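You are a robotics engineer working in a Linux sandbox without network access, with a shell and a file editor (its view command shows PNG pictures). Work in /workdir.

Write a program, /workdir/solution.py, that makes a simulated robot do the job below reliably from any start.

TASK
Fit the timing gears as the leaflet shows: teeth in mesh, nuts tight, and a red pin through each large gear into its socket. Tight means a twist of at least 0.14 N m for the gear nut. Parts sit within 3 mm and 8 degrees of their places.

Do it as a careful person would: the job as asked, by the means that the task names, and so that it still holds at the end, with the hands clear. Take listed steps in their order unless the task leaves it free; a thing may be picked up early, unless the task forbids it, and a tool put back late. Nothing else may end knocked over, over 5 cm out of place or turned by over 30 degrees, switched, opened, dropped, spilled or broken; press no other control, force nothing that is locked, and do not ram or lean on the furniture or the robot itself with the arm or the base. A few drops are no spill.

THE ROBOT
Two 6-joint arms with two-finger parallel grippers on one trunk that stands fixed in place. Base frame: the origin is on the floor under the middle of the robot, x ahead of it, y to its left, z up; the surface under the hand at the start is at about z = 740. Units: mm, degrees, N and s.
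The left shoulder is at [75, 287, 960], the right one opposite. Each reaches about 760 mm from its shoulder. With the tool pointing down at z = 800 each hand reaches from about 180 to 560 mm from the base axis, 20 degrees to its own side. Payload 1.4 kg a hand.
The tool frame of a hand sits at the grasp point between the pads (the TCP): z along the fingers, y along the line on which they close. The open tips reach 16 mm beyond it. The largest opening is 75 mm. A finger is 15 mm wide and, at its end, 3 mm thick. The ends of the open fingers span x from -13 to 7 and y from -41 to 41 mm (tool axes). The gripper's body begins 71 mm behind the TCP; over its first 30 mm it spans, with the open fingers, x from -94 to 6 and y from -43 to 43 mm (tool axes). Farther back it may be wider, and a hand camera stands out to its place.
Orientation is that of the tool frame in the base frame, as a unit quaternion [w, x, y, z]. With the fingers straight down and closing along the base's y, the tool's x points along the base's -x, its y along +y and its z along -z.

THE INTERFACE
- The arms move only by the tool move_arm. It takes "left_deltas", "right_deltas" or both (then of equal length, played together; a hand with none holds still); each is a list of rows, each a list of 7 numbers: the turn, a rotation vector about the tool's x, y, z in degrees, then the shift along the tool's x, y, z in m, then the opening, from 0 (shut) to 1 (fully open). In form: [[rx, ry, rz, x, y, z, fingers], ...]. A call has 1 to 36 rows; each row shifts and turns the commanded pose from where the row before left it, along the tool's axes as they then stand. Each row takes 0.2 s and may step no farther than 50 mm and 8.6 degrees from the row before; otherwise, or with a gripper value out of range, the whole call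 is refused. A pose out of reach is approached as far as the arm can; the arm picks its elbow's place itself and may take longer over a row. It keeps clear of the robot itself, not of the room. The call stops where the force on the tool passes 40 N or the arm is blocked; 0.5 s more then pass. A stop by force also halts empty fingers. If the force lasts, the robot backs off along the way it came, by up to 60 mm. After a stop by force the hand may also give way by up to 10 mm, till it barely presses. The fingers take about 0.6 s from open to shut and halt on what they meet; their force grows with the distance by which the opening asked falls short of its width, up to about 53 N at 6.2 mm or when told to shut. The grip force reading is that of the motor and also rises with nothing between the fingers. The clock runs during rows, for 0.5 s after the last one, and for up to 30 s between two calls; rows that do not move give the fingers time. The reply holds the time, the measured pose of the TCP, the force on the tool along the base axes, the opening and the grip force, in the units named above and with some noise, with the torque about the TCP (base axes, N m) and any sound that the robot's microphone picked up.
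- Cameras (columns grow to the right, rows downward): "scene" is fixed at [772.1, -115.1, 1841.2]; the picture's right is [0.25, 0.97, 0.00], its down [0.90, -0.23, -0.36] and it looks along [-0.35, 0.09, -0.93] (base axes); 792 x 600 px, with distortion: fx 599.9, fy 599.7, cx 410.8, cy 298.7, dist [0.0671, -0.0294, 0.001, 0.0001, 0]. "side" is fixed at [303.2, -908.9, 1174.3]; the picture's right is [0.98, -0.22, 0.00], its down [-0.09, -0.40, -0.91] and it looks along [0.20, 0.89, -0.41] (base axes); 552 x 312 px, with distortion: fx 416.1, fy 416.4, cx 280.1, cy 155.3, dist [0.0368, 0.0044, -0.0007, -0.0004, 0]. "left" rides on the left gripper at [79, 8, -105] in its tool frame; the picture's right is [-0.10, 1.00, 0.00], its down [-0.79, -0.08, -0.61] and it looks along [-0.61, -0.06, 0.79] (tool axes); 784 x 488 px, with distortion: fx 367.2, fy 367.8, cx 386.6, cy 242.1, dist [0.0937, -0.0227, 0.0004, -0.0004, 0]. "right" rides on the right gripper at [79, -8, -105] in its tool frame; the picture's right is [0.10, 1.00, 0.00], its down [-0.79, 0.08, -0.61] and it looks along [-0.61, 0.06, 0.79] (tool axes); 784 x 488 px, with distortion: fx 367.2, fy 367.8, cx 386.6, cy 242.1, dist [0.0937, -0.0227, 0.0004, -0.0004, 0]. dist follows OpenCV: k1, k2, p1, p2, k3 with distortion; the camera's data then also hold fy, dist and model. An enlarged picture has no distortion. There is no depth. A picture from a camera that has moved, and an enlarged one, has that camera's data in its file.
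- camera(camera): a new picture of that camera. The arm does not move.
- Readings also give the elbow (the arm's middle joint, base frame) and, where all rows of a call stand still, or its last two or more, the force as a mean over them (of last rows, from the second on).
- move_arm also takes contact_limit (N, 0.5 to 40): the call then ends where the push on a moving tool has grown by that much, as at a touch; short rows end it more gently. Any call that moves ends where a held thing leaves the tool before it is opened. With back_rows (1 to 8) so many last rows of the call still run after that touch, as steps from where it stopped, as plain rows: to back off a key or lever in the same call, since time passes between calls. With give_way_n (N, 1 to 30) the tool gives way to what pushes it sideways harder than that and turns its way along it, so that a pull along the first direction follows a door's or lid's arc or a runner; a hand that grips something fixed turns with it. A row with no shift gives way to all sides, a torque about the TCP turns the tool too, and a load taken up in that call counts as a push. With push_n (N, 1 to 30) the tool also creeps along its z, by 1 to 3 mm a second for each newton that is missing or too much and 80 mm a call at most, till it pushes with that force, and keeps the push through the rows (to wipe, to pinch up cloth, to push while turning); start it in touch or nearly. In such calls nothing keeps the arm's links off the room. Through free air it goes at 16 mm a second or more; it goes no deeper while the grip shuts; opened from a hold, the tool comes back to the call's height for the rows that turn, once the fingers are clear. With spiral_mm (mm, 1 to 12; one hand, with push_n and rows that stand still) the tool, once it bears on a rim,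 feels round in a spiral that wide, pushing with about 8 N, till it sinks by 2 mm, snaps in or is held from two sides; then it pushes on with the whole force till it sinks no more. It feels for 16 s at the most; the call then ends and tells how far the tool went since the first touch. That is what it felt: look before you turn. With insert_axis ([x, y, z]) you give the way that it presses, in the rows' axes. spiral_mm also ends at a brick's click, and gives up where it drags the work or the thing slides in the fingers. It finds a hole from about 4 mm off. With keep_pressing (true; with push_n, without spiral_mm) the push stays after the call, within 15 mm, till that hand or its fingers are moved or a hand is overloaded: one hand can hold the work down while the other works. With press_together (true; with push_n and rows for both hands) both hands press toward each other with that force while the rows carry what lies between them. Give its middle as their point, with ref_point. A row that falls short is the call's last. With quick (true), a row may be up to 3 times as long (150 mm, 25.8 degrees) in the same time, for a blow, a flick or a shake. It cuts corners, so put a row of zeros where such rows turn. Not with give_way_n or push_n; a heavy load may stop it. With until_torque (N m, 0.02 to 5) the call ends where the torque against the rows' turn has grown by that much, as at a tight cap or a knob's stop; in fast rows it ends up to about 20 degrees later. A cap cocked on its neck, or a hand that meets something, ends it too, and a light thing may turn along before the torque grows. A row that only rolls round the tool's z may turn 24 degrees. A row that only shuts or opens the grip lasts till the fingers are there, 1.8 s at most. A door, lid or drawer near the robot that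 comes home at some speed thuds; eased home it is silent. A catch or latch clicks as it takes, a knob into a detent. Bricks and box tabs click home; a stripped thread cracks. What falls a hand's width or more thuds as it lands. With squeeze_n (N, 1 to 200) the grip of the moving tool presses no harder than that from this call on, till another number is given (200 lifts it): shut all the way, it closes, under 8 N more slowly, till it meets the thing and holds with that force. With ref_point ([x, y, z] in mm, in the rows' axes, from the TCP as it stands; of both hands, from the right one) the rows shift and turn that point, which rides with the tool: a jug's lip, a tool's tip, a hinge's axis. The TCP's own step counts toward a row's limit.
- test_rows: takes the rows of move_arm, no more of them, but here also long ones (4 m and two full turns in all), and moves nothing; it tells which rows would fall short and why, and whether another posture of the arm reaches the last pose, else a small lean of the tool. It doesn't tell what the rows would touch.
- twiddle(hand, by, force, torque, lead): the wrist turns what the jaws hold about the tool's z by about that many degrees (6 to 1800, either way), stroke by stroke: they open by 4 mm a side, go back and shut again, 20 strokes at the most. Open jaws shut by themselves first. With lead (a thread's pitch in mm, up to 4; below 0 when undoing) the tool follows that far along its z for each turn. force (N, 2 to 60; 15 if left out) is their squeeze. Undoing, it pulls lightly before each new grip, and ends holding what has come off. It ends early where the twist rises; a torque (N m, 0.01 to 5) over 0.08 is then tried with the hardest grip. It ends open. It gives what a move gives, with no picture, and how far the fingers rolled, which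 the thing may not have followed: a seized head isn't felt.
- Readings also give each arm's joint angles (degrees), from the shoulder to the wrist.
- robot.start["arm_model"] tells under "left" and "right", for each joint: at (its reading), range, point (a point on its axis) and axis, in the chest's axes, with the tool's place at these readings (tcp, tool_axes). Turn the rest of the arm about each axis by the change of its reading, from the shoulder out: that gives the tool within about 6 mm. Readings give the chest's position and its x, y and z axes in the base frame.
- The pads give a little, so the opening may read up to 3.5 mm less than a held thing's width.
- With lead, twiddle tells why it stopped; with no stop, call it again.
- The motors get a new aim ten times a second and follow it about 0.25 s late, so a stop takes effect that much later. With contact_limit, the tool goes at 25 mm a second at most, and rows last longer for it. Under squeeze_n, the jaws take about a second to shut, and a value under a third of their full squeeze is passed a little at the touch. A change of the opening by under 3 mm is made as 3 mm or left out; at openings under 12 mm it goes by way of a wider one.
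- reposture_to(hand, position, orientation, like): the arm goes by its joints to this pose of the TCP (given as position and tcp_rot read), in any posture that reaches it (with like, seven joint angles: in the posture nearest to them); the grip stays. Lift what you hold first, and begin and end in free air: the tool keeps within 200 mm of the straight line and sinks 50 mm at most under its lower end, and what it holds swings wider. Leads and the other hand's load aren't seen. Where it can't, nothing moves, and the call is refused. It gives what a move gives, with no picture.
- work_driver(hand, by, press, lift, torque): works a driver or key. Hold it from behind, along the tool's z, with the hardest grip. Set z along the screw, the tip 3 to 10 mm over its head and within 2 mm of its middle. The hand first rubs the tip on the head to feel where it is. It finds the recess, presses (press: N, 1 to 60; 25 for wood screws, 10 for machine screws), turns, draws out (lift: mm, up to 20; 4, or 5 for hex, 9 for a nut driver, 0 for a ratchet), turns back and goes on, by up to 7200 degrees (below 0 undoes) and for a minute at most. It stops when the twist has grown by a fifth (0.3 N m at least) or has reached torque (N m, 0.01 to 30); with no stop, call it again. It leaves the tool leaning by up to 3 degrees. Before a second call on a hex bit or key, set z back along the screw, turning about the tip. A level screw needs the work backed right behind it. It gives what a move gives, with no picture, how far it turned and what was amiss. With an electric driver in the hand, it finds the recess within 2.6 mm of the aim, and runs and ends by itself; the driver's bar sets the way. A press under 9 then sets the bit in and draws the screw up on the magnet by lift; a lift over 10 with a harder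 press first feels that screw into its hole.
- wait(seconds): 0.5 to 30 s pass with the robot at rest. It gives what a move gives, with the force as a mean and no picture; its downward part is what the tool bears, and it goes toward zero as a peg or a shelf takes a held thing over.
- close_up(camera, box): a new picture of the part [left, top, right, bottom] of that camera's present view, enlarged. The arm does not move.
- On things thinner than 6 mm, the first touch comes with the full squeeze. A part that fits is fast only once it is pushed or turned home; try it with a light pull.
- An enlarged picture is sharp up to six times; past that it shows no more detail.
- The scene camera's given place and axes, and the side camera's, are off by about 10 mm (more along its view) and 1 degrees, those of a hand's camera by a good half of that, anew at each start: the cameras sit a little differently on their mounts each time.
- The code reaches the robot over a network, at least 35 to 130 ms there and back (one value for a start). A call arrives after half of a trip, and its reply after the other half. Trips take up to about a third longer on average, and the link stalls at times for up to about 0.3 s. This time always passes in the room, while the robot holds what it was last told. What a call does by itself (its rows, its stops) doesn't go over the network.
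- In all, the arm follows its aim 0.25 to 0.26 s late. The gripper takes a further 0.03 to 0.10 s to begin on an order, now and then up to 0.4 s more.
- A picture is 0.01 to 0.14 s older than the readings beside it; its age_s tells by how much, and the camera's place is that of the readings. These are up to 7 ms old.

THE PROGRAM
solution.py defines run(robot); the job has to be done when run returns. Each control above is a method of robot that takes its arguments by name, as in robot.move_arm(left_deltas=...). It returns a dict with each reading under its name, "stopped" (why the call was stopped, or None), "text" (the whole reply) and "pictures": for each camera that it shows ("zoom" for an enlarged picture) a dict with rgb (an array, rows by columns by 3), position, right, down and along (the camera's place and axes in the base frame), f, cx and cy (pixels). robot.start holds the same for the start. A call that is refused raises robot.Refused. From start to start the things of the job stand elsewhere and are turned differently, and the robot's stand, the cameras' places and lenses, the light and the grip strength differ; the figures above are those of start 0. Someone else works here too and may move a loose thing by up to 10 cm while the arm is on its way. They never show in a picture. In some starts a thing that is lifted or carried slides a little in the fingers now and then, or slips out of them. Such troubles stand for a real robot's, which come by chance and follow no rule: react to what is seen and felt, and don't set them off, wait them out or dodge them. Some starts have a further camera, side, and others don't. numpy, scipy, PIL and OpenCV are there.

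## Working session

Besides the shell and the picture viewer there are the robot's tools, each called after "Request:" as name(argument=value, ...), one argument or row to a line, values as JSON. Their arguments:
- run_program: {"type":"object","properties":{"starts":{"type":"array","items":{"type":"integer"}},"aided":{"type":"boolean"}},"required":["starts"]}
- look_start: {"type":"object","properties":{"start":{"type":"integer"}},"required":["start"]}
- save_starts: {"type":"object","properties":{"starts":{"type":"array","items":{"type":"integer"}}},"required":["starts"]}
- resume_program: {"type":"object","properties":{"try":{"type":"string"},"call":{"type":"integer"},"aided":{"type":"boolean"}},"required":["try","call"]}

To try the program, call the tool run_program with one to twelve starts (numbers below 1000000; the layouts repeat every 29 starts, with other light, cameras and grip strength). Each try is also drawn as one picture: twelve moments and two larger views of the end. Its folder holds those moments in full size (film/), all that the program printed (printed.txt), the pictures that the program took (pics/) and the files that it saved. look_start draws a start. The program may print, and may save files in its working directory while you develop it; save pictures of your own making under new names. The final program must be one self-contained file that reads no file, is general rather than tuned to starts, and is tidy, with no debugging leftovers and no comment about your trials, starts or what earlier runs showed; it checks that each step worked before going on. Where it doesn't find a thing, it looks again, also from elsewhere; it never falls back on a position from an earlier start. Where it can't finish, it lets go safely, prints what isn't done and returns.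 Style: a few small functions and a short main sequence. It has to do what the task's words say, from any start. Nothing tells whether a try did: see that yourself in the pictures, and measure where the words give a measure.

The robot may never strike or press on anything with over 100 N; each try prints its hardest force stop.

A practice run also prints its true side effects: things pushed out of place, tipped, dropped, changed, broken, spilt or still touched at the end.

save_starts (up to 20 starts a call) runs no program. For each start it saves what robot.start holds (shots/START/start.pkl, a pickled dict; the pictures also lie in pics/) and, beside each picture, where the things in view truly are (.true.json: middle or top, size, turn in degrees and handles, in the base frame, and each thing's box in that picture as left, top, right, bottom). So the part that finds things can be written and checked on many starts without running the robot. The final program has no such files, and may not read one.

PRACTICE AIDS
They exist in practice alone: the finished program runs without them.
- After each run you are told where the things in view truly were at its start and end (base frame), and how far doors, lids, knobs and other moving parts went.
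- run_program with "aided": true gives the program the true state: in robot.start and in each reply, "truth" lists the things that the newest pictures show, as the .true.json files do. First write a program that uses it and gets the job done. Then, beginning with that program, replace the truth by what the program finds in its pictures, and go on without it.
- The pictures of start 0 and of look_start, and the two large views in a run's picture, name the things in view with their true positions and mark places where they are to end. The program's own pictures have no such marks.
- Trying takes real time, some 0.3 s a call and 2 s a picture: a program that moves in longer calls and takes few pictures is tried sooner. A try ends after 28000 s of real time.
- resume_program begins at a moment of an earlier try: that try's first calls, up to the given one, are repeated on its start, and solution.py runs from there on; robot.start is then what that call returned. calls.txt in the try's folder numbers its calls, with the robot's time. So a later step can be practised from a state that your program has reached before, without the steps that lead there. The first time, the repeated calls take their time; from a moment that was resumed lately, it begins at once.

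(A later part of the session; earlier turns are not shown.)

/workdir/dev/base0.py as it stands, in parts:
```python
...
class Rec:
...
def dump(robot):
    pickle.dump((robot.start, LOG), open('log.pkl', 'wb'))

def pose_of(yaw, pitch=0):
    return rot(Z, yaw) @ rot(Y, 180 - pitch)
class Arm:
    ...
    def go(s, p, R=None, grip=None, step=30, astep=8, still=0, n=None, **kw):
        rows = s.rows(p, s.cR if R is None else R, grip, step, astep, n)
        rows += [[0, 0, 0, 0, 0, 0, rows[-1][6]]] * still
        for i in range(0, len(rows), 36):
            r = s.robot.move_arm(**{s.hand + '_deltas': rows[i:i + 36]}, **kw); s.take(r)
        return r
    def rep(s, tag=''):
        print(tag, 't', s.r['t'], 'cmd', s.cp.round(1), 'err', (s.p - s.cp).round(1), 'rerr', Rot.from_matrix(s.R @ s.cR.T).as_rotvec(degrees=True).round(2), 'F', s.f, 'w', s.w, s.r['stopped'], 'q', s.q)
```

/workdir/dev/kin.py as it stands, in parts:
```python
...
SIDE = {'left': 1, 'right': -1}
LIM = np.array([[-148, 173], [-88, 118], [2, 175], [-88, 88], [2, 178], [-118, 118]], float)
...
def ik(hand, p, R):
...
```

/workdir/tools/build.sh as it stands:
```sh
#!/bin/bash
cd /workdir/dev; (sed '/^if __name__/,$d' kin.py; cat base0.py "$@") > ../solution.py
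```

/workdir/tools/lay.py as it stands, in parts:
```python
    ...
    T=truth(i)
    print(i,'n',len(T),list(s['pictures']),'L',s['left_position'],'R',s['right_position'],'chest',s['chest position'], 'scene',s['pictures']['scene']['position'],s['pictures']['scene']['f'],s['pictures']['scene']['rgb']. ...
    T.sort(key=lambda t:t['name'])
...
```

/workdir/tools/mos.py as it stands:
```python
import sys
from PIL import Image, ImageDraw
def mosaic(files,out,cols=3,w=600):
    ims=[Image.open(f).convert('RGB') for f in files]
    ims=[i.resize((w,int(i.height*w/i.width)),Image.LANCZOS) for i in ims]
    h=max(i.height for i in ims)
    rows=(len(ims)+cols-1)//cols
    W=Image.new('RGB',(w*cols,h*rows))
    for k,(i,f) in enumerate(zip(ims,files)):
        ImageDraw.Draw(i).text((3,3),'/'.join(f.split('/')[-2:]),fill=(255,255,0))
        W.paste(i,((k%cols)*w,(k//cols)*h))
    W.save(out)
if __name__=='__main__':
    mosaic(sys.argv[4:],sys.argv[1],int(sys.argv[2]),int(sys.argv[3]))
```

View /workdir/pics/a.png

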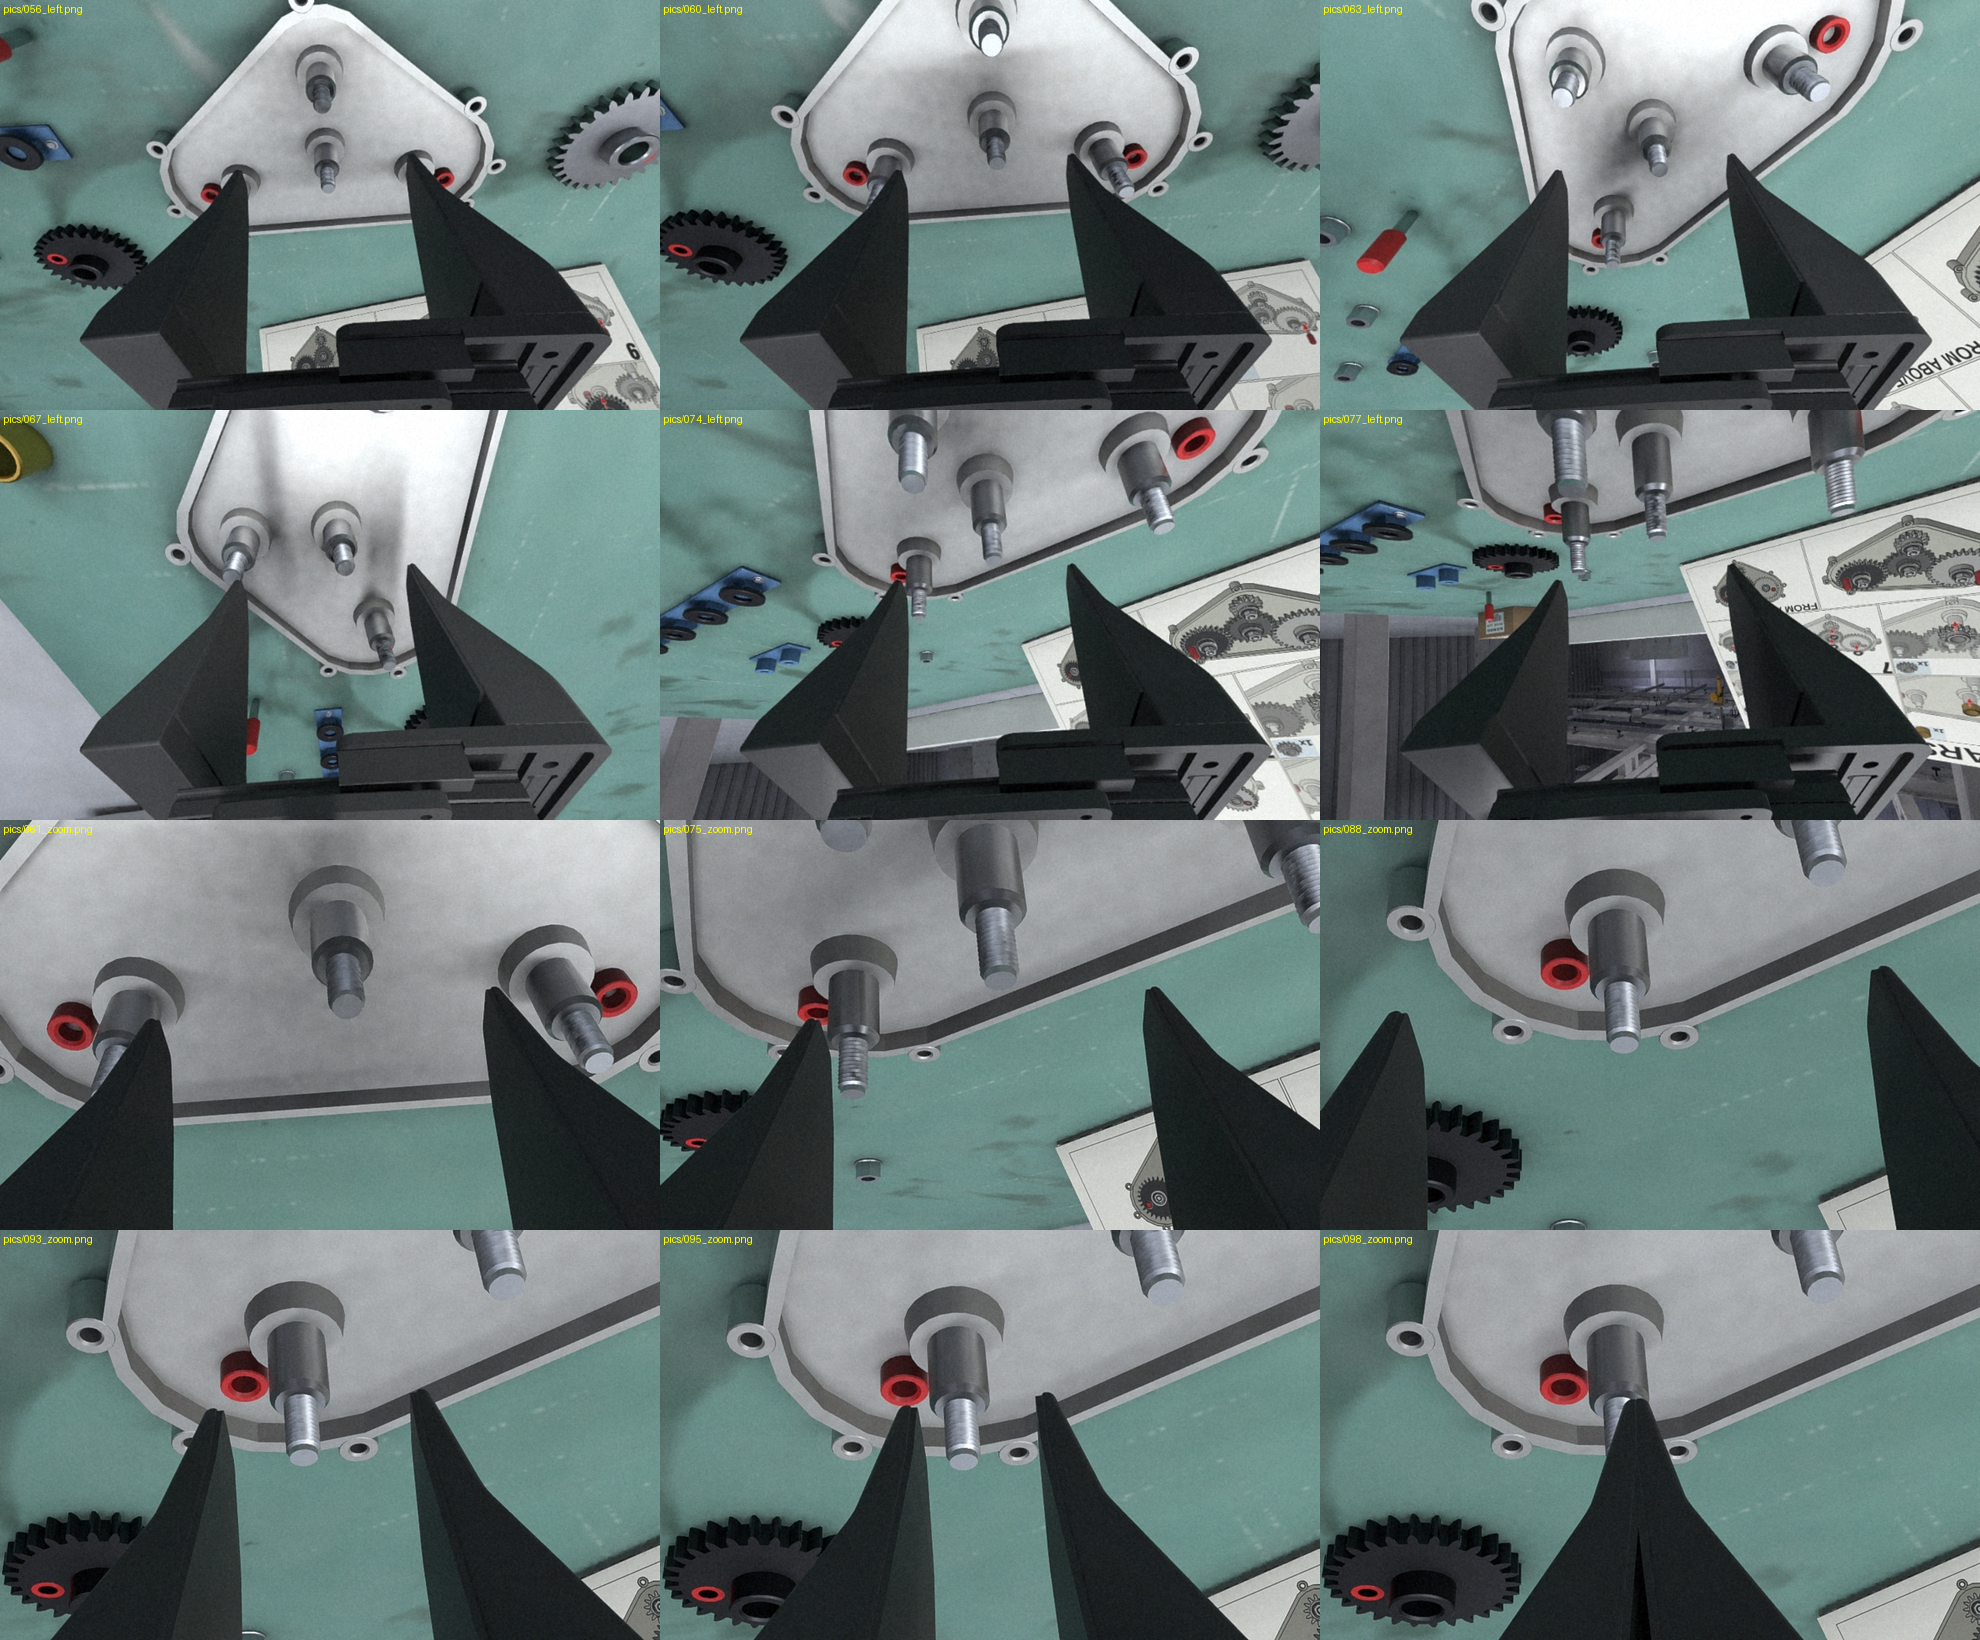

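```bash
cd /workdir; cat > tools/t1.py <<'EOF'
import json,numpy as np
def cam(f):
    c=json.load(open(f)); return c
def ray(c,u,v):
    d=np.array(c['along'])+np.array(c['right'])*(u-c['cx'])/c['f']+np.array(c['down'])*(v-c['cy'])/c['f']; return np.array(c['position']),d
def onz(c,u,v,z):
    o,d=ray(c,u,v); return o+d*(z-o[2])/d[2]
c=cam('runs/003_start0/pics/003_zoom.json')
P={'crank':(335,131,62),'idler':(371,251,62),'cam':(554,267,62),'pump':(222,352,62),'scam':(601,306,14),'spump':(167,412,14)}
for k,(u,v) in enumerate([(290,83), (576,167), (677,262), (675,355), (229,522), (100,461), (89,323)]): P['lug%d'%k]=(u,v,16)
o=onz(c,371,251,802); print(o)
for k,(u,v,z) in P.items(): print(k,(onz(c,u,v,740+z)-o).round(1), np.linalg.norm((onz(c,u,v,740+z)-o)[:2]).round(1))
import glob
for f in sorted(glob.glob('runs/004_start0/pics/*zoom.json')): print(f,cam(f)['f'],cam(f)['position'])
EOF
python3 tools/t1.py
```

```text
[511.85287243  21.6268691  802.        ]
crank [-54.2  -0.7   0. ] 54.2
idler [0. 0. 0.] 0.0
cam [25.3 71.6  0. ] 75.9
pump [ 26.1 -70.5   0. ] 75.2
scam [ 36.   95.8 -48. ] 102.3
spump [ 34.6 -96.6 -48. ] 102.6
lug0 [-94.6  -8.1 -46. ] 94.9
lug1 [-26.  103.4 -46. ] 106.7
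lug2 [ 25.9 133.1 -46. ] 135.6
lug3 [ 64.7 119.6 -46. ] 135.9
lug4 [ 86.3 -82.7 -46. ] 119.6
lug5 [  48.2 -129.   -46. ] 137.7
lug6 [ -10.6 -119.8  -46. ] 120.2
runs/004_start0/pics/008_zoom.json 4815.4 [772.1, -115.1, 1841.2]
runs/004_start0/pics/009_zoom.json 6049.0 [772.1, -115.1, 1841.2]
runs/004_start0/pics/010_zoom.json 7238.9 [772.1, -115.1, 1841.2]
runs/004_start0/pics/011_zoom.json 4852.4 [772.1, -115.1, 1841.2]
runs/004_start0/pics/012_zoom.json 7925.2 [772.1, -115.1, 1841.2]
runs/004_start0/pics/013_zoom.json 3834.7 [772.1, -115.1, 1841.2]
runs/004_start0/pics/014_zoom.json 6853.0 [772.1, -115.1, 1841.2]
runs/004_start0/pics/015_zoom.json 7327.0 [772.1, -115.1, 1841.2]
runs/004_start0/pics/016_zoom.json 3743.7 [303.2, -908.9, 1174.3]
runs/004_start0/pics/017_zoom.json 1871.8 [303.2, -908.9, 1174.3]
runs/004_start0/pics/018_zoom.json 3276.7 [303.2, -908.9, 1174.3]
runs/004_start0/pics/019_zoom.json 1314.4 [303.2, -908.9, 1174.3]
runs/004_start0/pics/020_zoom.json 2618.2 [303.2, -908.9, 1174.3]
runs/004_start0/pics/021_zoom.json 2626.7 [303.2, -908.9, 1174.3]
```

```bash
cd /workdir; cat > dev/e2.py <<'EOF'
def zoom_at(robot, cam, name, P, half):
    d = np.asarray(P) - cam['position']; z = d @ cam['along']
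    u = cam['cx'] + cam['f'] * (d @ cam['right']) / z; v = cam['cy'] + cam['f'] * (d @ cam['down']) / z
    h = half * cam['f'] / z; H, W = cam['rgb'].shape[:2]
    return robot.close_up(camera=name, box=[float(u - h * W / H), float(v - h), float(u + h * W / H), float(v + h)])
def run(robot):
    robot = Rec(robot)
    try:
        L = Arm(robot, 'left'); Rr = Arm(robot, 'right')
        # hands look at one another: finger shape
        L.go([400, 30, 960], pose_of(-90), grip=0.4, still=2); L.rep()
        Rr.go([400, -120, 930], pose_of(90, 35), still=2); Rr.rep()
        for yaw in [-90, -45, 0, 45]:
            L.go([400, 30, 960], pose_of(yaw), still=2); L.rep()
            robot.tag = 'f%d' % yaw
            c = robot.camera(camera='right')['pictures']['right']
            zoom_at(robot, robot.start['pictures']['side'], 'side', L.p + [0, 0, 30], 70)
        Rr.go([330, -250, 960], pose_of(30)); 
        L.go([400, 60, 930], pose_of(-30), grip=1)
        for A, poses in [(L, [([440,52,880],-30,0),([440,52,880],-80,0),([440,52,880],20,0),([440,52,880],60,0),([440,52,880],-110,0),([480,60,850],-30,20),([500,60,840],-30,40),([440,120,850],-30,0),([430,20,850],-50,0),([400,90,940],-30,0),([440,52,880],-30,0),([460,110,840],0,10),([470,0,840],-60,25),([440,52,880],-30,0)]),
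                         (Rr, [([420,20,880],30,0),([420,20,880],80,5),([420,20,880],-20,0),([420,20,880],-60,0),([420,20,880],110,0),([470,40,850],40,25),([500,60,840],40,45),([440,-30,850],30,0),([400,50,850],50,10),([380,0,940],30,0),([420,20,880],30,0),([450,-20,840],0,10),([470,110,840],60,40),([420,20,880],30,0)])]:
            for p, yaw, pit in poses:
                q = ik(A.hand, np.array(p, float), pose_of(yaw, pit))
                if q is None or (q < LIM[:, 0] + 1).any() or (q > LIM[:, 1] - 1).any(): print('skip', p, yaw, pit); continue
                A.go(p, pose_of(yaw, pit), still=2); A.rep('view')
                robot.tag = 'v'
                robot.camera(camera=A.hand)
                robot.close_up(camera=A.hand, box=[170, 10, 610, 284])
            A.go([300, 300 * SIDE[A.hand], 950], pose_of(0))
        sc = robot.start['pictures']
        robot.tag = 'fixed'
        zoom_at(robot, sc['scene'], 'scene', [475, 52, 760], 135)
        zoom_at(robot, sc['side'], 'side', [475, 52, 760], 70)
    finally:
        dump(robot)
EOF
tools/build.sh e2.py
```

```text
(no output)
```

Request:
run_program(
  starts=[0],
)

```text
start 0: the program ran to its end; ended at 94 s after 92 calls; force stops 0; side effects: none; picture: runs/007_start0/film.png
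truly, at the start (base frame, mm): idler bush middle [323.0, 100.0, 752.0], turned 169.0 degrees; idler gear middle [454.0, 524.0, 752.0], turned 163.0 degrees; gear washer middle [465.0, -166.0, 754.0], turned -90.0 degrees; crank gear middle [344.0, 425.0, 752.0], turned -1.0 degrees; gear washer middle [465.0, -222.0, 754.0], turned -90.0 degrees; cam gear middle [501.0, 278.0, 752.0], turned 61.0 degrees; gear washer middle [465.0, -278.0, 754.0], turned -90.0 degrees; pump gear middle [591.0, -187.0, 752.0], turned -115.0 degrees; gear washer middle [465.0, -334.0, 754.0], turned -90.0 degrees; timing pin middle [699.0, -402.0, 766.0], turned -101.0 degrees; timing pin middle [396.0, -121.0, 766.0], turned 157.0 degrees; gear nut middle [359.0, -167.0, 746.0], turned 82.0 degrees; gear nut middle [407.0, -268.0, 746.0], turned 20.0 degrees; gear nut middle [703.0, -186.0, 746.0], turned 102.0 degrees; gear nut middle [425.0, -386.0, 746.0], turned 141.0 degrees; timing case middle [475.0, 52.0, 771.0], turned -90.0 degrees
truly, at the end (base frame, mm): idler bush middle [323.0, 100.0, 752.0], turned 169.0 degrees; idler gear middle [454.0, 524.0, 752.0], turned 163.0 degrees; gear washer middle [465.0, -166.0, 754.0], turned -90.0 degrees; crank gear middle [344.0, 425.0, 752.0], turned -1.0 degrees; gear washer middle [465.0, -222.0, 754.0], turned -90.0 degrees; cam gear middle [501.0, 278.0, 752.0], turned 61.0 degrees; gear washer middle [465.0, -278.0, 754.0], turned -90.0 degrees; pump gear middle [591.0, -187.0, 752.0], turned -115.0 degrees; gear washer middle [465.0, -334.0, 754.0], turned -90.0 degrees; timing pin middle [699.0, -402.0, 766.0], turned -101.0 degrees; timing pin middle [396.0, -121.0, 766.0], turned 157.0 degrees; gear nut middle [359.0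, -167.0, 746.0], turned 82.0 degrees; gear nut middle [407.0, -268.0, 746.0], turned 20.0 degrees; gear nut middle [703.0, -186.0, 746.0], turned 102.0 degrees; gear nut middle [425.0, -386.0, 746.0], turned 141.0 degrees; timing case middle [475.0, 52.0, 771.0], turned -90.0 degrees
1.8 91.1 56.3 90.2 14.1]
view t 46.9 cmd [430.  20. 850.] err [-28.3  21.8  10.1] rerr [-0.45 -0.42 19.15] F [-2.4  2.4 -0.7] w 75.0 None q [36.5 49.1 62.  68.3 90.   5.6]
view t 49.0 cmd [400.  90. 940.] err [-47.2   5.2   7.2] rerr [-0.37 -0.5  18.18] F [1.1 0.2 1.2] w 75.0 None q [32.5 27.8 77.2 74.3 90.  20.6]
view t 50.9 cmd [440.  52. 880.] err [-40.2  22.4  11.1] rerr [-0.2  -0.3  18.64] F [-0.9  0.5 -0.8] w 75.0 None q [31.4 41.9 67.5 70.3 90.  20.1]
view t 53.1 cmd [460. 110. 840.] err [-57.5  24.    7.6] rerr [-0.42  0.24 17.98] F [ 1.1 -0.5 -0.7] w 75.0 None q [24.2 29.3 97.4 45.9 96.2 41.8]
view t 56.0 cmd [470.   0. 840.] err [-23.5  36.4  11.2] rerr [-0.23 -0.18 18.86] F [-0.3  1.2 -0.7] w 75.0 None q [33.8 34.6 90.1 30.2 86.9 -6.6]
view t 58.3 cmd [440.  52. 880.] err [-40.5  22.3  10. ] rerr [-0.4  -0.61 18.07] F [-1.3  0.7 -0.6] w 75.0 None q [31.5 41.5 68.3 69.4 90.  19.6]
skip [420, 20, 880] 30 0
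view t 64.2 cmd [420.  20. 880.] err [ 1.  -2.3  1.7] rerr [-0.13 -0.18 -0.49] F [-3.2 -2.7 -1.5] w 75.0 None q [ 43.4  60.1  36.   79.8  87.2 -36. ]
view t 66.8 cmd [420.  20. 880.] err [-4.3 -1.1 -5.9] rerr [ 1.66 -2.23 54.43] F [-1.5 -0.8  0.2] w 75.0 None q [40.9 68.7 21.2 87.6 88.9  6.5]
view t 69.1 cmd [420.  20. 880.] err [-3.   0.  -4.3] rerr [ 1.66 -2.61 54.37] F [2.2 0.7 0.9] w 75.0 None q [37.9 59.2 39.7 78.3 88.9 43.4]
view t 74.8 cmd [420.  20. 880.] err [-3.6 -0.8 -3.4] rerr [ 1.46 -2.47 53.53] F [0.4 0.7 0.4] w 75.0 None q [  46.4   41.9   71.1   64.2   89.5 -117.1]
view t 78.2 cmd [470.  40. 850.] err [-39.5  31.1   1. ] rerr [ 1.35 -2.86 54.29] F [0.1 0.1 0.1] w 75.0 None q [ 42.2  50.2  62.7  48.   70.  -49.1]
view t 80.2 cmd [500.  60. 840.] err [-68.4  49.3   0.1] rerr [ 1.34 -2.58 54.11] F [ 0.8  0.1 -0.8] w 75.0 None q [ 40.3  47.5  77.5  21.6  54.7 -43.6]
view t 82.3 cmd [440. -30. 850.] err [24.2 46.3  1.2] rerr [ 6.22 -5.25 55.52] F [-1.9 -1.4  0.7] w 75.0 None q [ 40.   71.7  20.1  82.   85.2 -45.3]
view t 84.3 cmd [400.  50. 850.] err [-27.  -28.7 -14.5] rerr [ 5.21 -3.22 54.63] F [-1.3 -0.6 -1.6] w 75.0 None q [ 45.9  40.3  82.1  47.7  77.7 -57.9]
skip [380, 0, 940] 30 0
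skip [420, 20, 880] 30 0
view t 87.0 cmd [450. -20. 840.] err [12.3 52.6  3.7] rerr [ 6.03 -5.4  55.61] F [-0.7 -0.2  0. ] w 75.0 None q [ 38.5  58.4  48.1  57.7  82.4 -15.9]
view t 90.2 cmd [470. 110. 840.] err [-99.6  10.2   8.6] rerr [ 5.61 -5.23 54.6 ] F [ 0.8 -0.4 -0.3] w 75.0 None q [ 44.9  44.9  78.2  33.2  49.5 -62.6]
skip [420, 20, 880] 30 0
```

```bash
cd /workdir; cat > tools/ex.py <<'EOF'
import sys,pickle,os
from PIL import Image
def load(run):
    return pickle.load(open(f'/workdir/runs/{run}/log.pkl','rb'))
EOF
python3 - <<'EOF'
import sys; sys.path.insert(0,'/workdir/tools')
from ex import *
from mos import mosaic
s,L=load('007_start0')
fs=[]
for i,l in enumerate(L):
    if l[1].startswith('f') and l[3]['pictures']:
        for k,p in l[3]['pictures'].items():
            f=f'/tmp/{i}_{k}.png'; Image.fromarray(p['rgb']).save(f); fs.append(f)
mosaic(fs[:8]+fs[9:],'/workdir/pics/a.png',3,640)
EOF
```

```text
(no output)
```

View /workdir/pics/a.png

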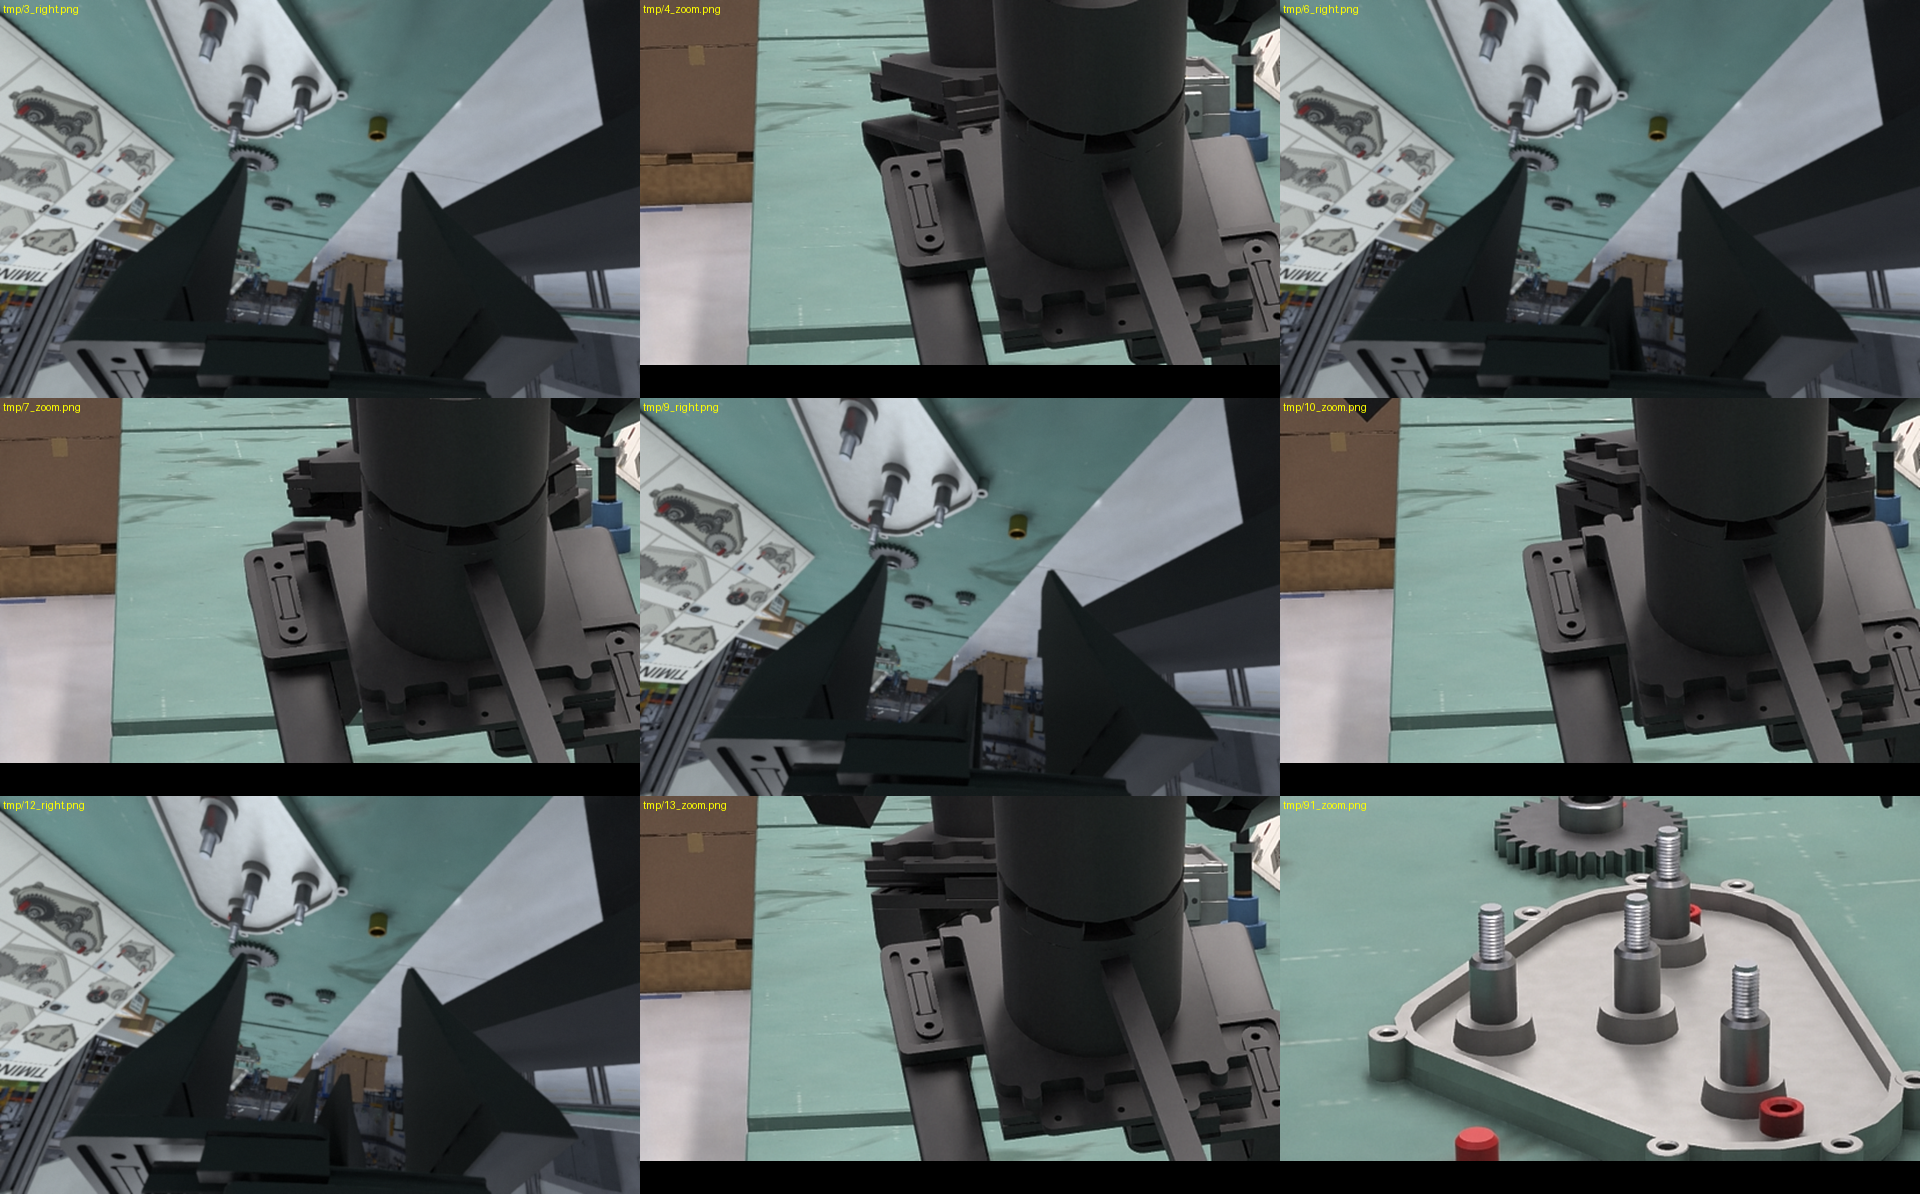

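```bash
cd /workdir; cat > dev/vis0.py <<'EOF'
import numpy as np, cv2
from scipy.spatial.transform import Rotation as Rot
from scipy.ndimage import map_coordinates

def pose(R=np.eye(3), p=(0, 0, 0)):
    T = np.eye(4); T[:3, :3] = R; T[:3, 3] = p; return T
def apply(T, P): return np.asarray(P) @ T[:3, :3].T + T[:3, 3]
def nudge(v, c=np.zeros(3)):
    R = Rot.from_rotvec(v[3:], degrees=True).as_matrix()
    return pose(R, v[:3] + c - R @ c)
inv = np.linalg.inv

class View:
    def __init__(s, pic):
        s.rgb = pic['rgb']; s.f = np.array([pic['f'], pic.get('fy', pic['f'])]); s.c = np.array([pic['cx'], pic['cy']])
        s.dist = np.asarray(pic.get('dist', np.zeros(5)), float)
        s.T = pose(Rot.from_matrix(np.array([pic['right'], pic['down'], pic['along']]).T).as_matrix(), pic['position'])
        s.size = np.array(s.rgb.shape[1::-1]); s._g = {}
    def pix(s, C):
        x = C[..., :2] / np.maximum(C[..., 2:], 1)
        r2 = np.minimum((x * x).sum(-1, keepdims=True), 2.5); k1, k2, p1, p2, _ = s.dist
        x = x * (1 + k1 * r2 + k2 * r2 * r2 + 2 * (x @ [p2, p1])[..., None]) + r2 * [p2, p1]
        return x * s.f + s.c
    def grad(s, sigma):
        if sigma not in s._g:
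            im = cv2.GaussianBlur(np.sqrt(s.rgb.astype(np.float32) + 8) * 16, (0, 0), sigma)
            s._g[sigma] = np.concatenate([cv2.Sobel(im, -1, 1, 0), cv2.Sobel(im, -1, 0, 1)], 2) / 8
        return s._g[sigma]
    def across(s, uv, n, offs, sigma):
        q = (uv[:, None] + offs[:, None] * n[:, None]).astype(np.float32)
        g = s.grad(sigma)
        gx = cv2.remap(g[..., :3], q[..., 0], q[..., 1], cv2.INTER_CUBIC); gy = cv2.remap(g[..., 3:], q[..., 0], q[..., 1], cv2.INTER_CUBIC)
        a = np.linalg.norm(gx * n[:, None, :1] + gy * n[:, None, 1:], axis=-1)
        b = np.linalg.norm(gx * n[:, None, 1:] - gy * n[:, None, :1], axis=-1)
        return a - b

def match(view, uv, n, reach, sigma=1.0, floor=1.0):
    offs = np.arange(-np.ceil(reach) - 1, np.ceil(reach) + 1.1, 0.5)
    a = view.across(uv, n, offs, sigma)
    peak = (a[:, 1:-1] >= a[:, :-2]) & (a[:, 1:-1] > a[:, 2:]) & (a[:, 1:-1] > floor)
    sc = np.where(peak, np.sqrt(np.maximum(a[:, 1:-1], 0)) * np.exp(-0.5 * (offs[1:-1] / (0.6 * reach)) ** 2), 0)
    j = sc.argmax(1) + 1; i = np.arange(len(j))
    l, m, r = a[i, j - 1], a[i, j], a[i, j + 1]
    d = offs[j] + 0.25 * (l - r) / np.minimum(l - 2 * m + r, -1e-6)
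    ok = sc.max(1) > 0
    return np.where(ok, d, 0), np.where(ok, np.minimum(m / 6, 1), 0)

def hidden(P, eye, rings, eps=0.15):
    if not len(rings): return np.zeros(len(P), bool)
    x, y, ri, ro, z0, z1 = np.asarray(rings, float).T
    d = eye - P; dz = np.where(abs(d[:, 2:]) < 1e-6, 1e-6, d[:, 2:])
    ta, tb = np.clip((z0 + eps - P[:, 2:]) / dz, 0, 1), np.clip((z1 - eps - P[:, 2:]) / dz, 0, 1)
    t0, t1 = np.minimum(ta, tb), np.maximum(ta, tb)
    ax, ay, dx, dy = P[:, :1] - x, P[:, 1:2] - y, d[:, :1], d[:, 1:2]
    r = lambda t: np.hypot(ax + t * dx, ay + t * dy)
    tm = np.clip(-(ax * dx + ay * dy) / (dx * dx + dy * dy + 1e-9), t0, t1)
    return ((t1 > t0) & (r(tm) < ro - eps) & (np.maximum(r(t0), r(t1)) > ri + eps)).any(1)

class Shape:
    def __init__(s): s.P, s.D, s.walls, s.rings = np.zeros((0, 3)), np.zeros((0, 3)), [], []
    def add(s, P, D): s.P, s.D = np.vstack([s.P, P]), np.vstack([s.D, D]); return s
    def circle(s, r, z, x=0, y=0, n=32):
        a = (np.arange(n) + 0.5) * 2 * np.pi / n; c, si = np.cos(a), np.sin(a)
        return s.add(np.c_[x + r * c, y + r * si, 0 * a + z], np.c_[-si, c, 0 * a])
    def line(s, a, b, n):
        a, b = np.array(a, float), np.array(b, float); t = (np.arange(n)[:, None] + 0.5) / n
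        return s.add(a + t * (b - a), np.tile((b - a) / np.linalg.norm(b - a), (n, 1)))
    def lathe(s, prof, x=0, y=0, bore=0, skip=()):
        for k, (r, z) in enumerate(prof):
            if k not in skip: s.circle(r, z, x, y)
        for (r0, z0), (r1, z1) in zip(prof, prof[1:]):
            if z1 > z0 + 0.01:
                s.rings.append((x, y, bore or -1, min(r0, r1), z0, z1))
                if z1 > z0 + 4: s.walls.append((x, y, r0, z0, r1, z1))
        return s
    def edges(s, eye):
        P, D = [s.P], [s.D]; t = (np.arange(6)[:, None] + 1) / 7
        for x, y, r0, z0, r1, z1 in s.walls:
            e = eye[:2] - (x, y); b = np.arctan2(e[1], e[0])
            h = np.arccos(np.clip((r0 + (r1 - r0) * (eye[2] - z0) / (z1 - z0)) / np.hypot(*e), -1, 1))
            for a in (b - h, b + h):
                lo, hi = (np.array([x + r * np.cos(a), y + r * np.sin(a), z]) for r, z in ((r0, z0), (r1, z1)))
                P.append(lo + t * (hi - lo)); D.append(np.tile((hi - lo) / np.linalg.norm(hi - lo), (6, 1)))
        return np.vstack(P), np.vstack(D)

def draw(view, uv, col=(0, 255, 0), k=2, im=None):
    if im is None: im = cv2.resize(view.rgb, None, fx=k, fy=k, interpolation=cv2.INTER_CUBIC)
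    for u in uv: cv2.circle(im, tuple(int(round(a)) for a in ((u + 0.5) * k - 0.5) * 16), 16, col, -1, cv2.LINE_AA, 4)
    return im
EOF
cat > tools/ba0.py <<'EOF'
import sys; sys.path[:0]=['/workdir/tools','/workdir/dev']
from ex import *; from vis0 import *
s,L=load('007_start0')
V=[View(l[3]['pictures']['zoom']) for l in L if l[1]=='fixed']
def case(a):
    S=Shape()
    for x,y in [(0,0),(-55.5,0),(26.16,71.89),(26.16,-71.89)]:
        S.lathe([(16.5,6),(15,14),(9,14),(9,38),(7.5,39.5),(5,39.5),(5,61),(4,62)],x,y)
    for x,y in [(35.4,97.3),(35.4,-97.3)]:
        S.lathe([(8,6),(8,13)],x,y,4.5).circle(4.5,13,x,y)
    for x,y in [(-96,-8),(-26.4,105),(26.3,135),(65.6,121.3),(87.5,-84),(49,-131),(-10.7,-121.5)]:
        S.lathe([(7,0),(7,16)],x,y,3).circle(3.5,16,x,y)
    return S
from scipy.optimize import least_squares
pts=[[(0,0,62),(-55.5,0,62),(26.16,71.89,62),(26.16,-71.89,62),(35.4,-97.3,13)]]
for k,v in enumerate(V): Image.fromarray(cv2.resize(v.rgb,None,fx=2+k,fy=2+k,interpolation=cv2.INTER_CUBIC)).save(f'/workdir/pics/f{k}.png')
EOF
python3 tools/ba0.py
```

```text
(no output)
```

View /workdir/pics/f1.png

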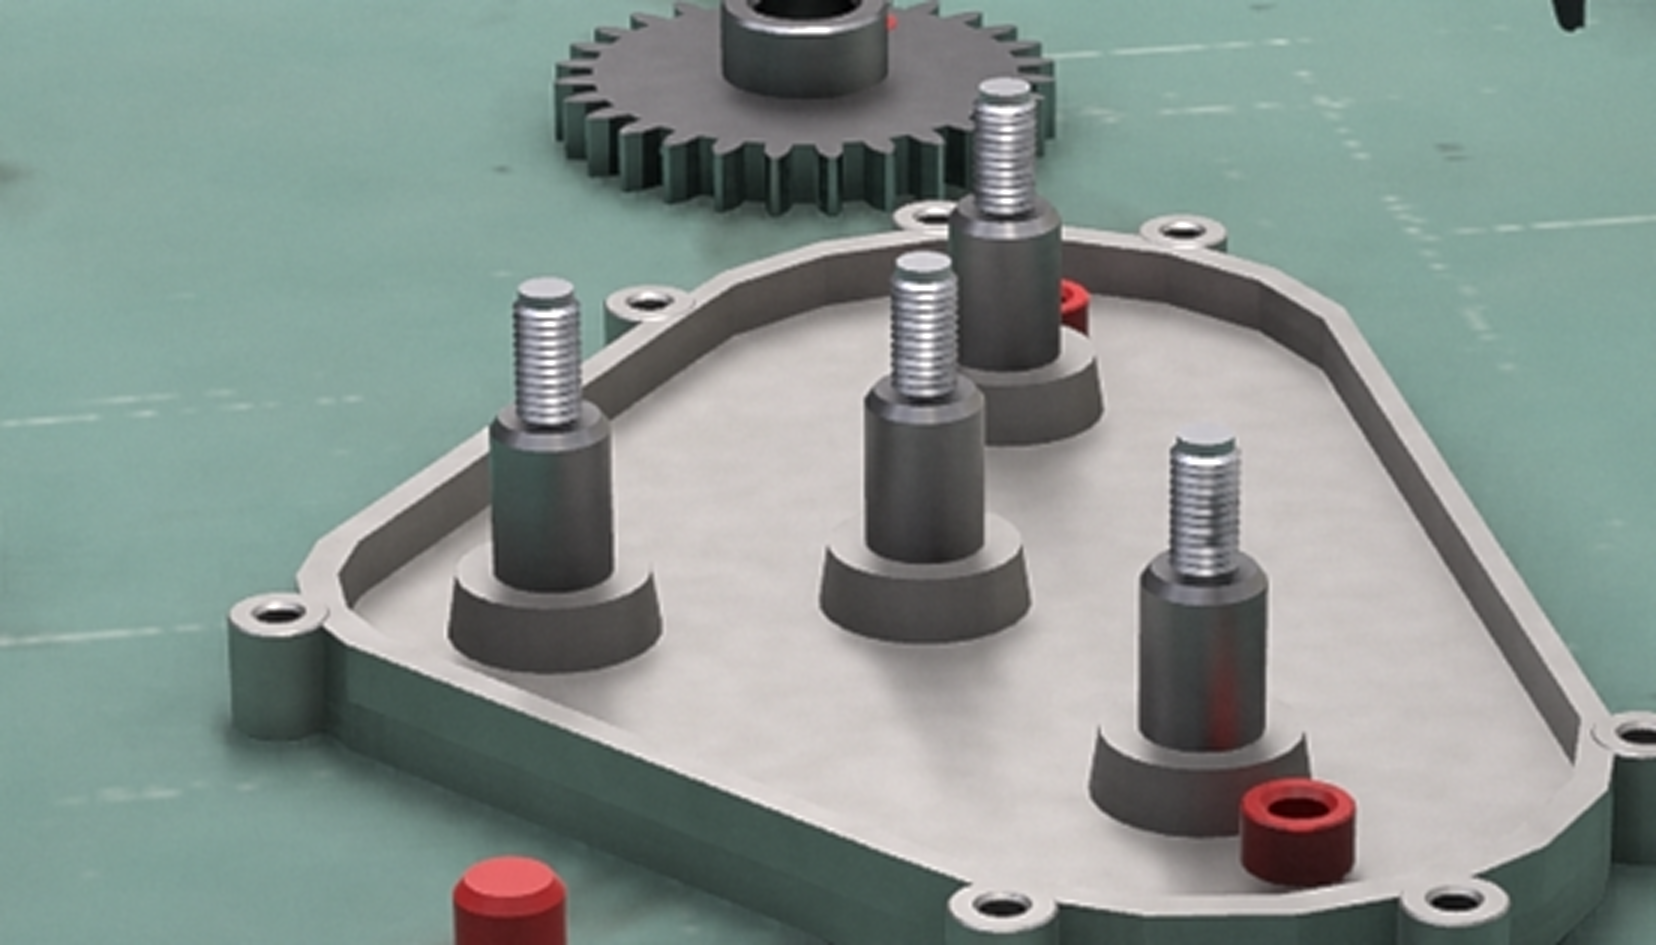

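```bash
cd /workdir; cat >> dev/vis0.py <<'EOF'

def project(view, M, P, D):
    C = apply(M, P); uv = view.pix(C); t = view.pix(C + 0.1 * D @ M[:3, :3].T) - uv
    return uv, t[:, ::-1] * [1, -1] / (np.linalg.norm(t, axis=1, keepdims=True) + 1e-9)
def seen(view, M, shape, mask=None):
    eye = inv(M)[:3, 3]; P, D = shape.edges(eye)
    uv, n = project(view, M, P, D)
    ok = (uv > 4).all(1) & (uv < view.size - 5).all(1) & (apply(M, P)[:, 2] > 20)
    ok[ok] = ~hidden(P[ok], eye, shape.rings)
    if mask is not None: ok[ok] = ~mask[uv[ok, 1].astype(int), uv[ok, 0].astype(int)]
    return ok, P, D, uv, n
def orient(view, k):
    im = cv2.resize(view.rgb, None, fx=1 / k, fy=1 / k, interpolation=cv2.INTER_AREA)
    im = cv2.GaussianBlur(np.sqrt(im.astype(np.float32) + 8) * 16, (0, 0), 0.7)
    gx, gy = cv2.Sobel(im, -1, 1, 0) / 8, cv2.Sobel(im, -1, 0, 1) / 8
    m = (gx * gx + gy * gy).sum(2) + 25
    return (gx * gx - gy * gy).sum(2) / m, 2 * (gx * gy).sum(2) / m
def coarse(view, uv, n, reach, k, angles=(0,), scales=(1,)):
    a, b = orient(view, k); r = int(reach / k); pad = r + 60
    a, b = np.pad(a, pad), np.pad(b, pad); c = uv.mean(0); best = (-1,)
    wa, wb = (np.lib.stride_tricks.sliding_window_view(x, (2 * r + 1,) * 2) for x in (a, b))
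    for ang in angles:
        co, si = np.cos(np.radians(ang)), np.sin(np.radians(ang)); A = np.array([[co, -si], [si, co]])
        m = n @ A.T
        for sc in scales:
            q = (uv - c) @ A.T * sc + c; i = np.round((q + 0.5) / k - 0.5).astype(int) + pad - r
            S = np.tensordot(m[:, 0] ** 2 - m[:, 1] ** 2, wa[i[:, 1], i[:, 0]], 1) + np.tensordot(2 * m[:, 0] * m[:, 1], wb[i[:, 1], i[:, 0]], 1)
            j = np.unravel_index(S.argmax(), S.shape)
            if S[j] / len(uv) > best[0]: best = (S[j] / len(uv), q + (np.array(j[::-1]) - r) * k)
    return best
def jac(view, M, P, c):
    uv = view.pix(apply(M, P))
    return np.stack([(view.pix(apply(M @ nudge(e * 0.01, c), P)) - uv) / 0.01 for e in np.eye(6)], -1)
def refine(view, M, shape, reaches, mask=None, sig=np.array([10, 10, 10, 4, 4, 4.])):
    for reach in reaches:
        ok, P, D, uv, n = seen(view, M, shape, mask); P, uv, n = P[ok], uv[ok], n[ok]
        d, w = match(view, uv, n, reach, 1.0 if reach < 5 else 1.6)
        J = (jac(view, M, P, P.mean(0)) * n[..., None]).sum(1); x = np.zeros(6)
        for k in range(6):
            W = w / (1 + ((d - J @ x) / (0.25 * reach)) ** 2)
            x = np.linalg.solve(J.T @ (J * W[:, None]) + np.diag(1 / sig ** 2), J.T @ (W * d))
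        M = M @ nudge(x, P.mean(0))
    return M, np.mean((abs(d - J @ x) < 0.7) & (w > 0))
def fingers0(view, hand, width):
    """rough mask"""
    g = view.rgb.max(2) < 75
    g = cv2.morphologyEx(g.astype(np.uint8), cv2.MORPH_OPEN, np.ones((5, 5)))
    n, lab = cv2.connectedComponents(g); keep = [l for l in np.unique(lab[-1]) if l]
    return cv2.dilate(np.isin(lab, keep).astype(np.uint8), np.ones((13, 13))) > 0
EOF
cat > tools/ba1.py <<'EOF'
import sys; sys.path[:0]=['/workdir/tools','/workdir/dev']
from ex import *; from vis0 import *; from mos import mosaic
from scipy.optimize import least_squares
s,L=load('007_start0')
A0=dict(cx=-55.5,gx=26.16,gy=71.89,sx=35.4,sy=97.3,sx2=35.4,sy2=97.3,zf=6,rb0=16.5,rb1=15,zb=15,rs=9,zs0=39,rs1=7.5,zs1=41,rt=5,rtip=4.2,rso=8,zso=14,rsi=5.5,rl=7,zl=18,rli=3)
for k,(x,y) in enumerate([(-96,-8),(-26.4,105),(26.3,135),(65.6,121.3),(87.5,-84),(49,-131),(-10.7,-121.5)]): A0['lx%d'%k]=x;A0['ly%d'%k]=y
def case(a):
    S=Shape()
    for x,y in [(0,0),(a['cx'],0),(a['gx'],a['gy']),(a['gx'],-a['gy'])]:
        S.lathe([(a['rb0'],a['zf']),(a['rb1'],a['zb']),(a['rs'],a['zb']),(a['rs'],a['zs0']),(a['rs1'],a['zs1']),(a['rt'],a['zs1']),(a['rt'],60),(a['rtip'],60),(a['rtip'],62)],x,y,skip=(5,6,7))
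    for x,y in [(a['sx'],a['sy']),(a['sx2'],-a['sy2'])]:
        S.lathe([(a['rso'],a['zf']),(a['rso'],a['zso'])],x,y,4.5).circle(a['rsi'],a['zso'],x,y)
    for k in range(7):
        x,y=a['lx%d'%k],a['ly%d'%k]
        S.circle(a['rl'],a['zl'],x,y).circle(a['rli'],a['zl']-0.8,x,y)
    return S
if __name__=='__main__':
    S=case(A0); T=pose(p=[483,52,740]); out=[]; fs=[]
    for i,l in enumerate(L):
        if l[0]!='close_up' or l[1] not in ('v','fixed'): continue
        v=View(l[3]['pictures']['zoom']); M=inv(v.T)@T; wrist=l[1]=='v'
        mask=fingers0(v,0,0) if wrist else None
        ok,P,D,uv,n=seen(v,M,S)
        sc,q=coarse(v,uv[ok],n[ok],150,4,np.arange(-8,9,2),[.92,.96,1,1.04,1.08])
        P=P[ok]
        for k in range(4):
            J=jac(v,M,P,P.mean(0)).reshape(-1,6); x=np.linalg.solve(J.T@J*0.01+np.diag([.01]*3+[.1]*3),J.T@(q-v.pix(apply(M,P))).ravel()*0.01); M=M@nudge(x,P.mean(0))
        M,g=refine(v,M,S,[10,8,6,4,3,2,2],mask)
        E=v.T@M
        print(i,l[2]['camera'],round(sc,2),round(g,2),E[:3,3].round(1),Rot.from_matrix(E[:3,:3]).as_rotvec(degrees=True).round(2))
        ok,P,D,uv,n=seen(v,M,S,mask)
        f=f'/tmp/o{i}.png'; Image.fromarray(draw(v,uv[ok],k=2)).save(f); fs.append(f)
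        out.append((i,M,g))
    pickle.dump(out,open('/tmp/ba1.pkl','wb'))
    mosaic(fs[::3],'/workdir/pics/a.png',3,660)
EOF
python3 tools/ba1.py
```

```text
18 left 0.27 0.43 [469.4  49.1 735. ] [-2.37  2.96 -1.42]
21 left 0.42 0.4 [469.8  52.5 734.4] [-1.07  3.14 -1.83]
24 left 0.47 0.43 [471.1  44.7 737.2] [-2.81  1.81 -1.56]
27 left 0.42 0.48 [472.1  42.4 736.4] [-2.57  2.12 -1.87]
30 left 0.32 0.46 [471.4  55.5 733.1] [ 0.96  3.8  -2.51]
33 left 0.29 0.35 [471.7  53.1 734.1] [-1.28  3.45 -2.54]
36 left 0.3 0.2 [476.5  54.2 728.9] [ 2.01  3.14 -2.71]
39 left 0.41 0.47 [467.1  48.4 739.5] [-3.62  0.68 -2.2 ]
42 left 0.43 0.4 [471.8  51.4 734. ] [-1.43  2.37 -1.86]
45 left 0.36 0.47 [463.6  46.2 733.4] [-2.13  2.98 -1.49]
48 left 0.28 0.34 [466.5  50.2 731.2] [-0.38  4.76 -2.25]
51 left 0.41 0.38 [471.   47.4 736.1] [-2.6   1.8  -1.42]
54 left 0.31 0.32 [476.   54.6 734.7] [ 0.96  2.51 -3.64]
57 left 0.31 0.37 [466.9  50.3 732.2] [-0.73  4.49 -2.24]
61 right 0.33 0.43 [464.4  37.8 739.1] [-0.46  3.85 -2.94]
64 right 0.51 0.31 [470.6  42.4 741.1] [ 0.71  2.12 -3.66]
67 right 0.31 0.36 [473.8  46.2 741.2] [ 1.74  3.39 -3.55]
70 right 0.52 0.26 [471.6  25.  729.8] [-4.51  3.86 -5.16]
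73 right 0.33 0.31 [466.8  41.8 735.2] [-1.33  4.9  -2.11]
76 right 0.4 0.28 [471.   38.6 738.8] [-2.08  4.07  1.07]
79 right 0.3 0.22 [459.6  34.  731.1] [-3.81  5.96 -3.05]
82 right 0.48 0.31 [467.5  33.3 736.7] [-1.67  3.32 -2.21]
85 right 0.36 0.37 [468.4  43.  740.5] [ 0.19  4.29 -2.62]/workdir/dev/vis0.py:109: RuntimeWarning: Mean of empty slice.
  a, b = np.pad(a, pad), np.pad(b, pad); c = uv.mean(0); best = (-1,)
numpy/_core/_methods.py:136: RuntimeWarning: invalid value encountered in divide
  ret = um.true_divide(
/workdir/dev/vis0.py:118: RuntimeWarning: invalid value encountered in scalar divide
  if S[j] / len(uv) > best[0]: best = (S[j] / len(uv), q + (np.array(j[::-1]) - r) * k)
Traceback (most recent call last):
  File "/workdir/tools/ba1.py", line 24, in <module>
    sc,q=coarse(v,uv[ok],n[ok],150,4,np.arange(-8,9,2),[.92,.96,1,1.04,1.08])
    ^^^^
ValueError: not enough values to unpack (expected 2, got 1)
```

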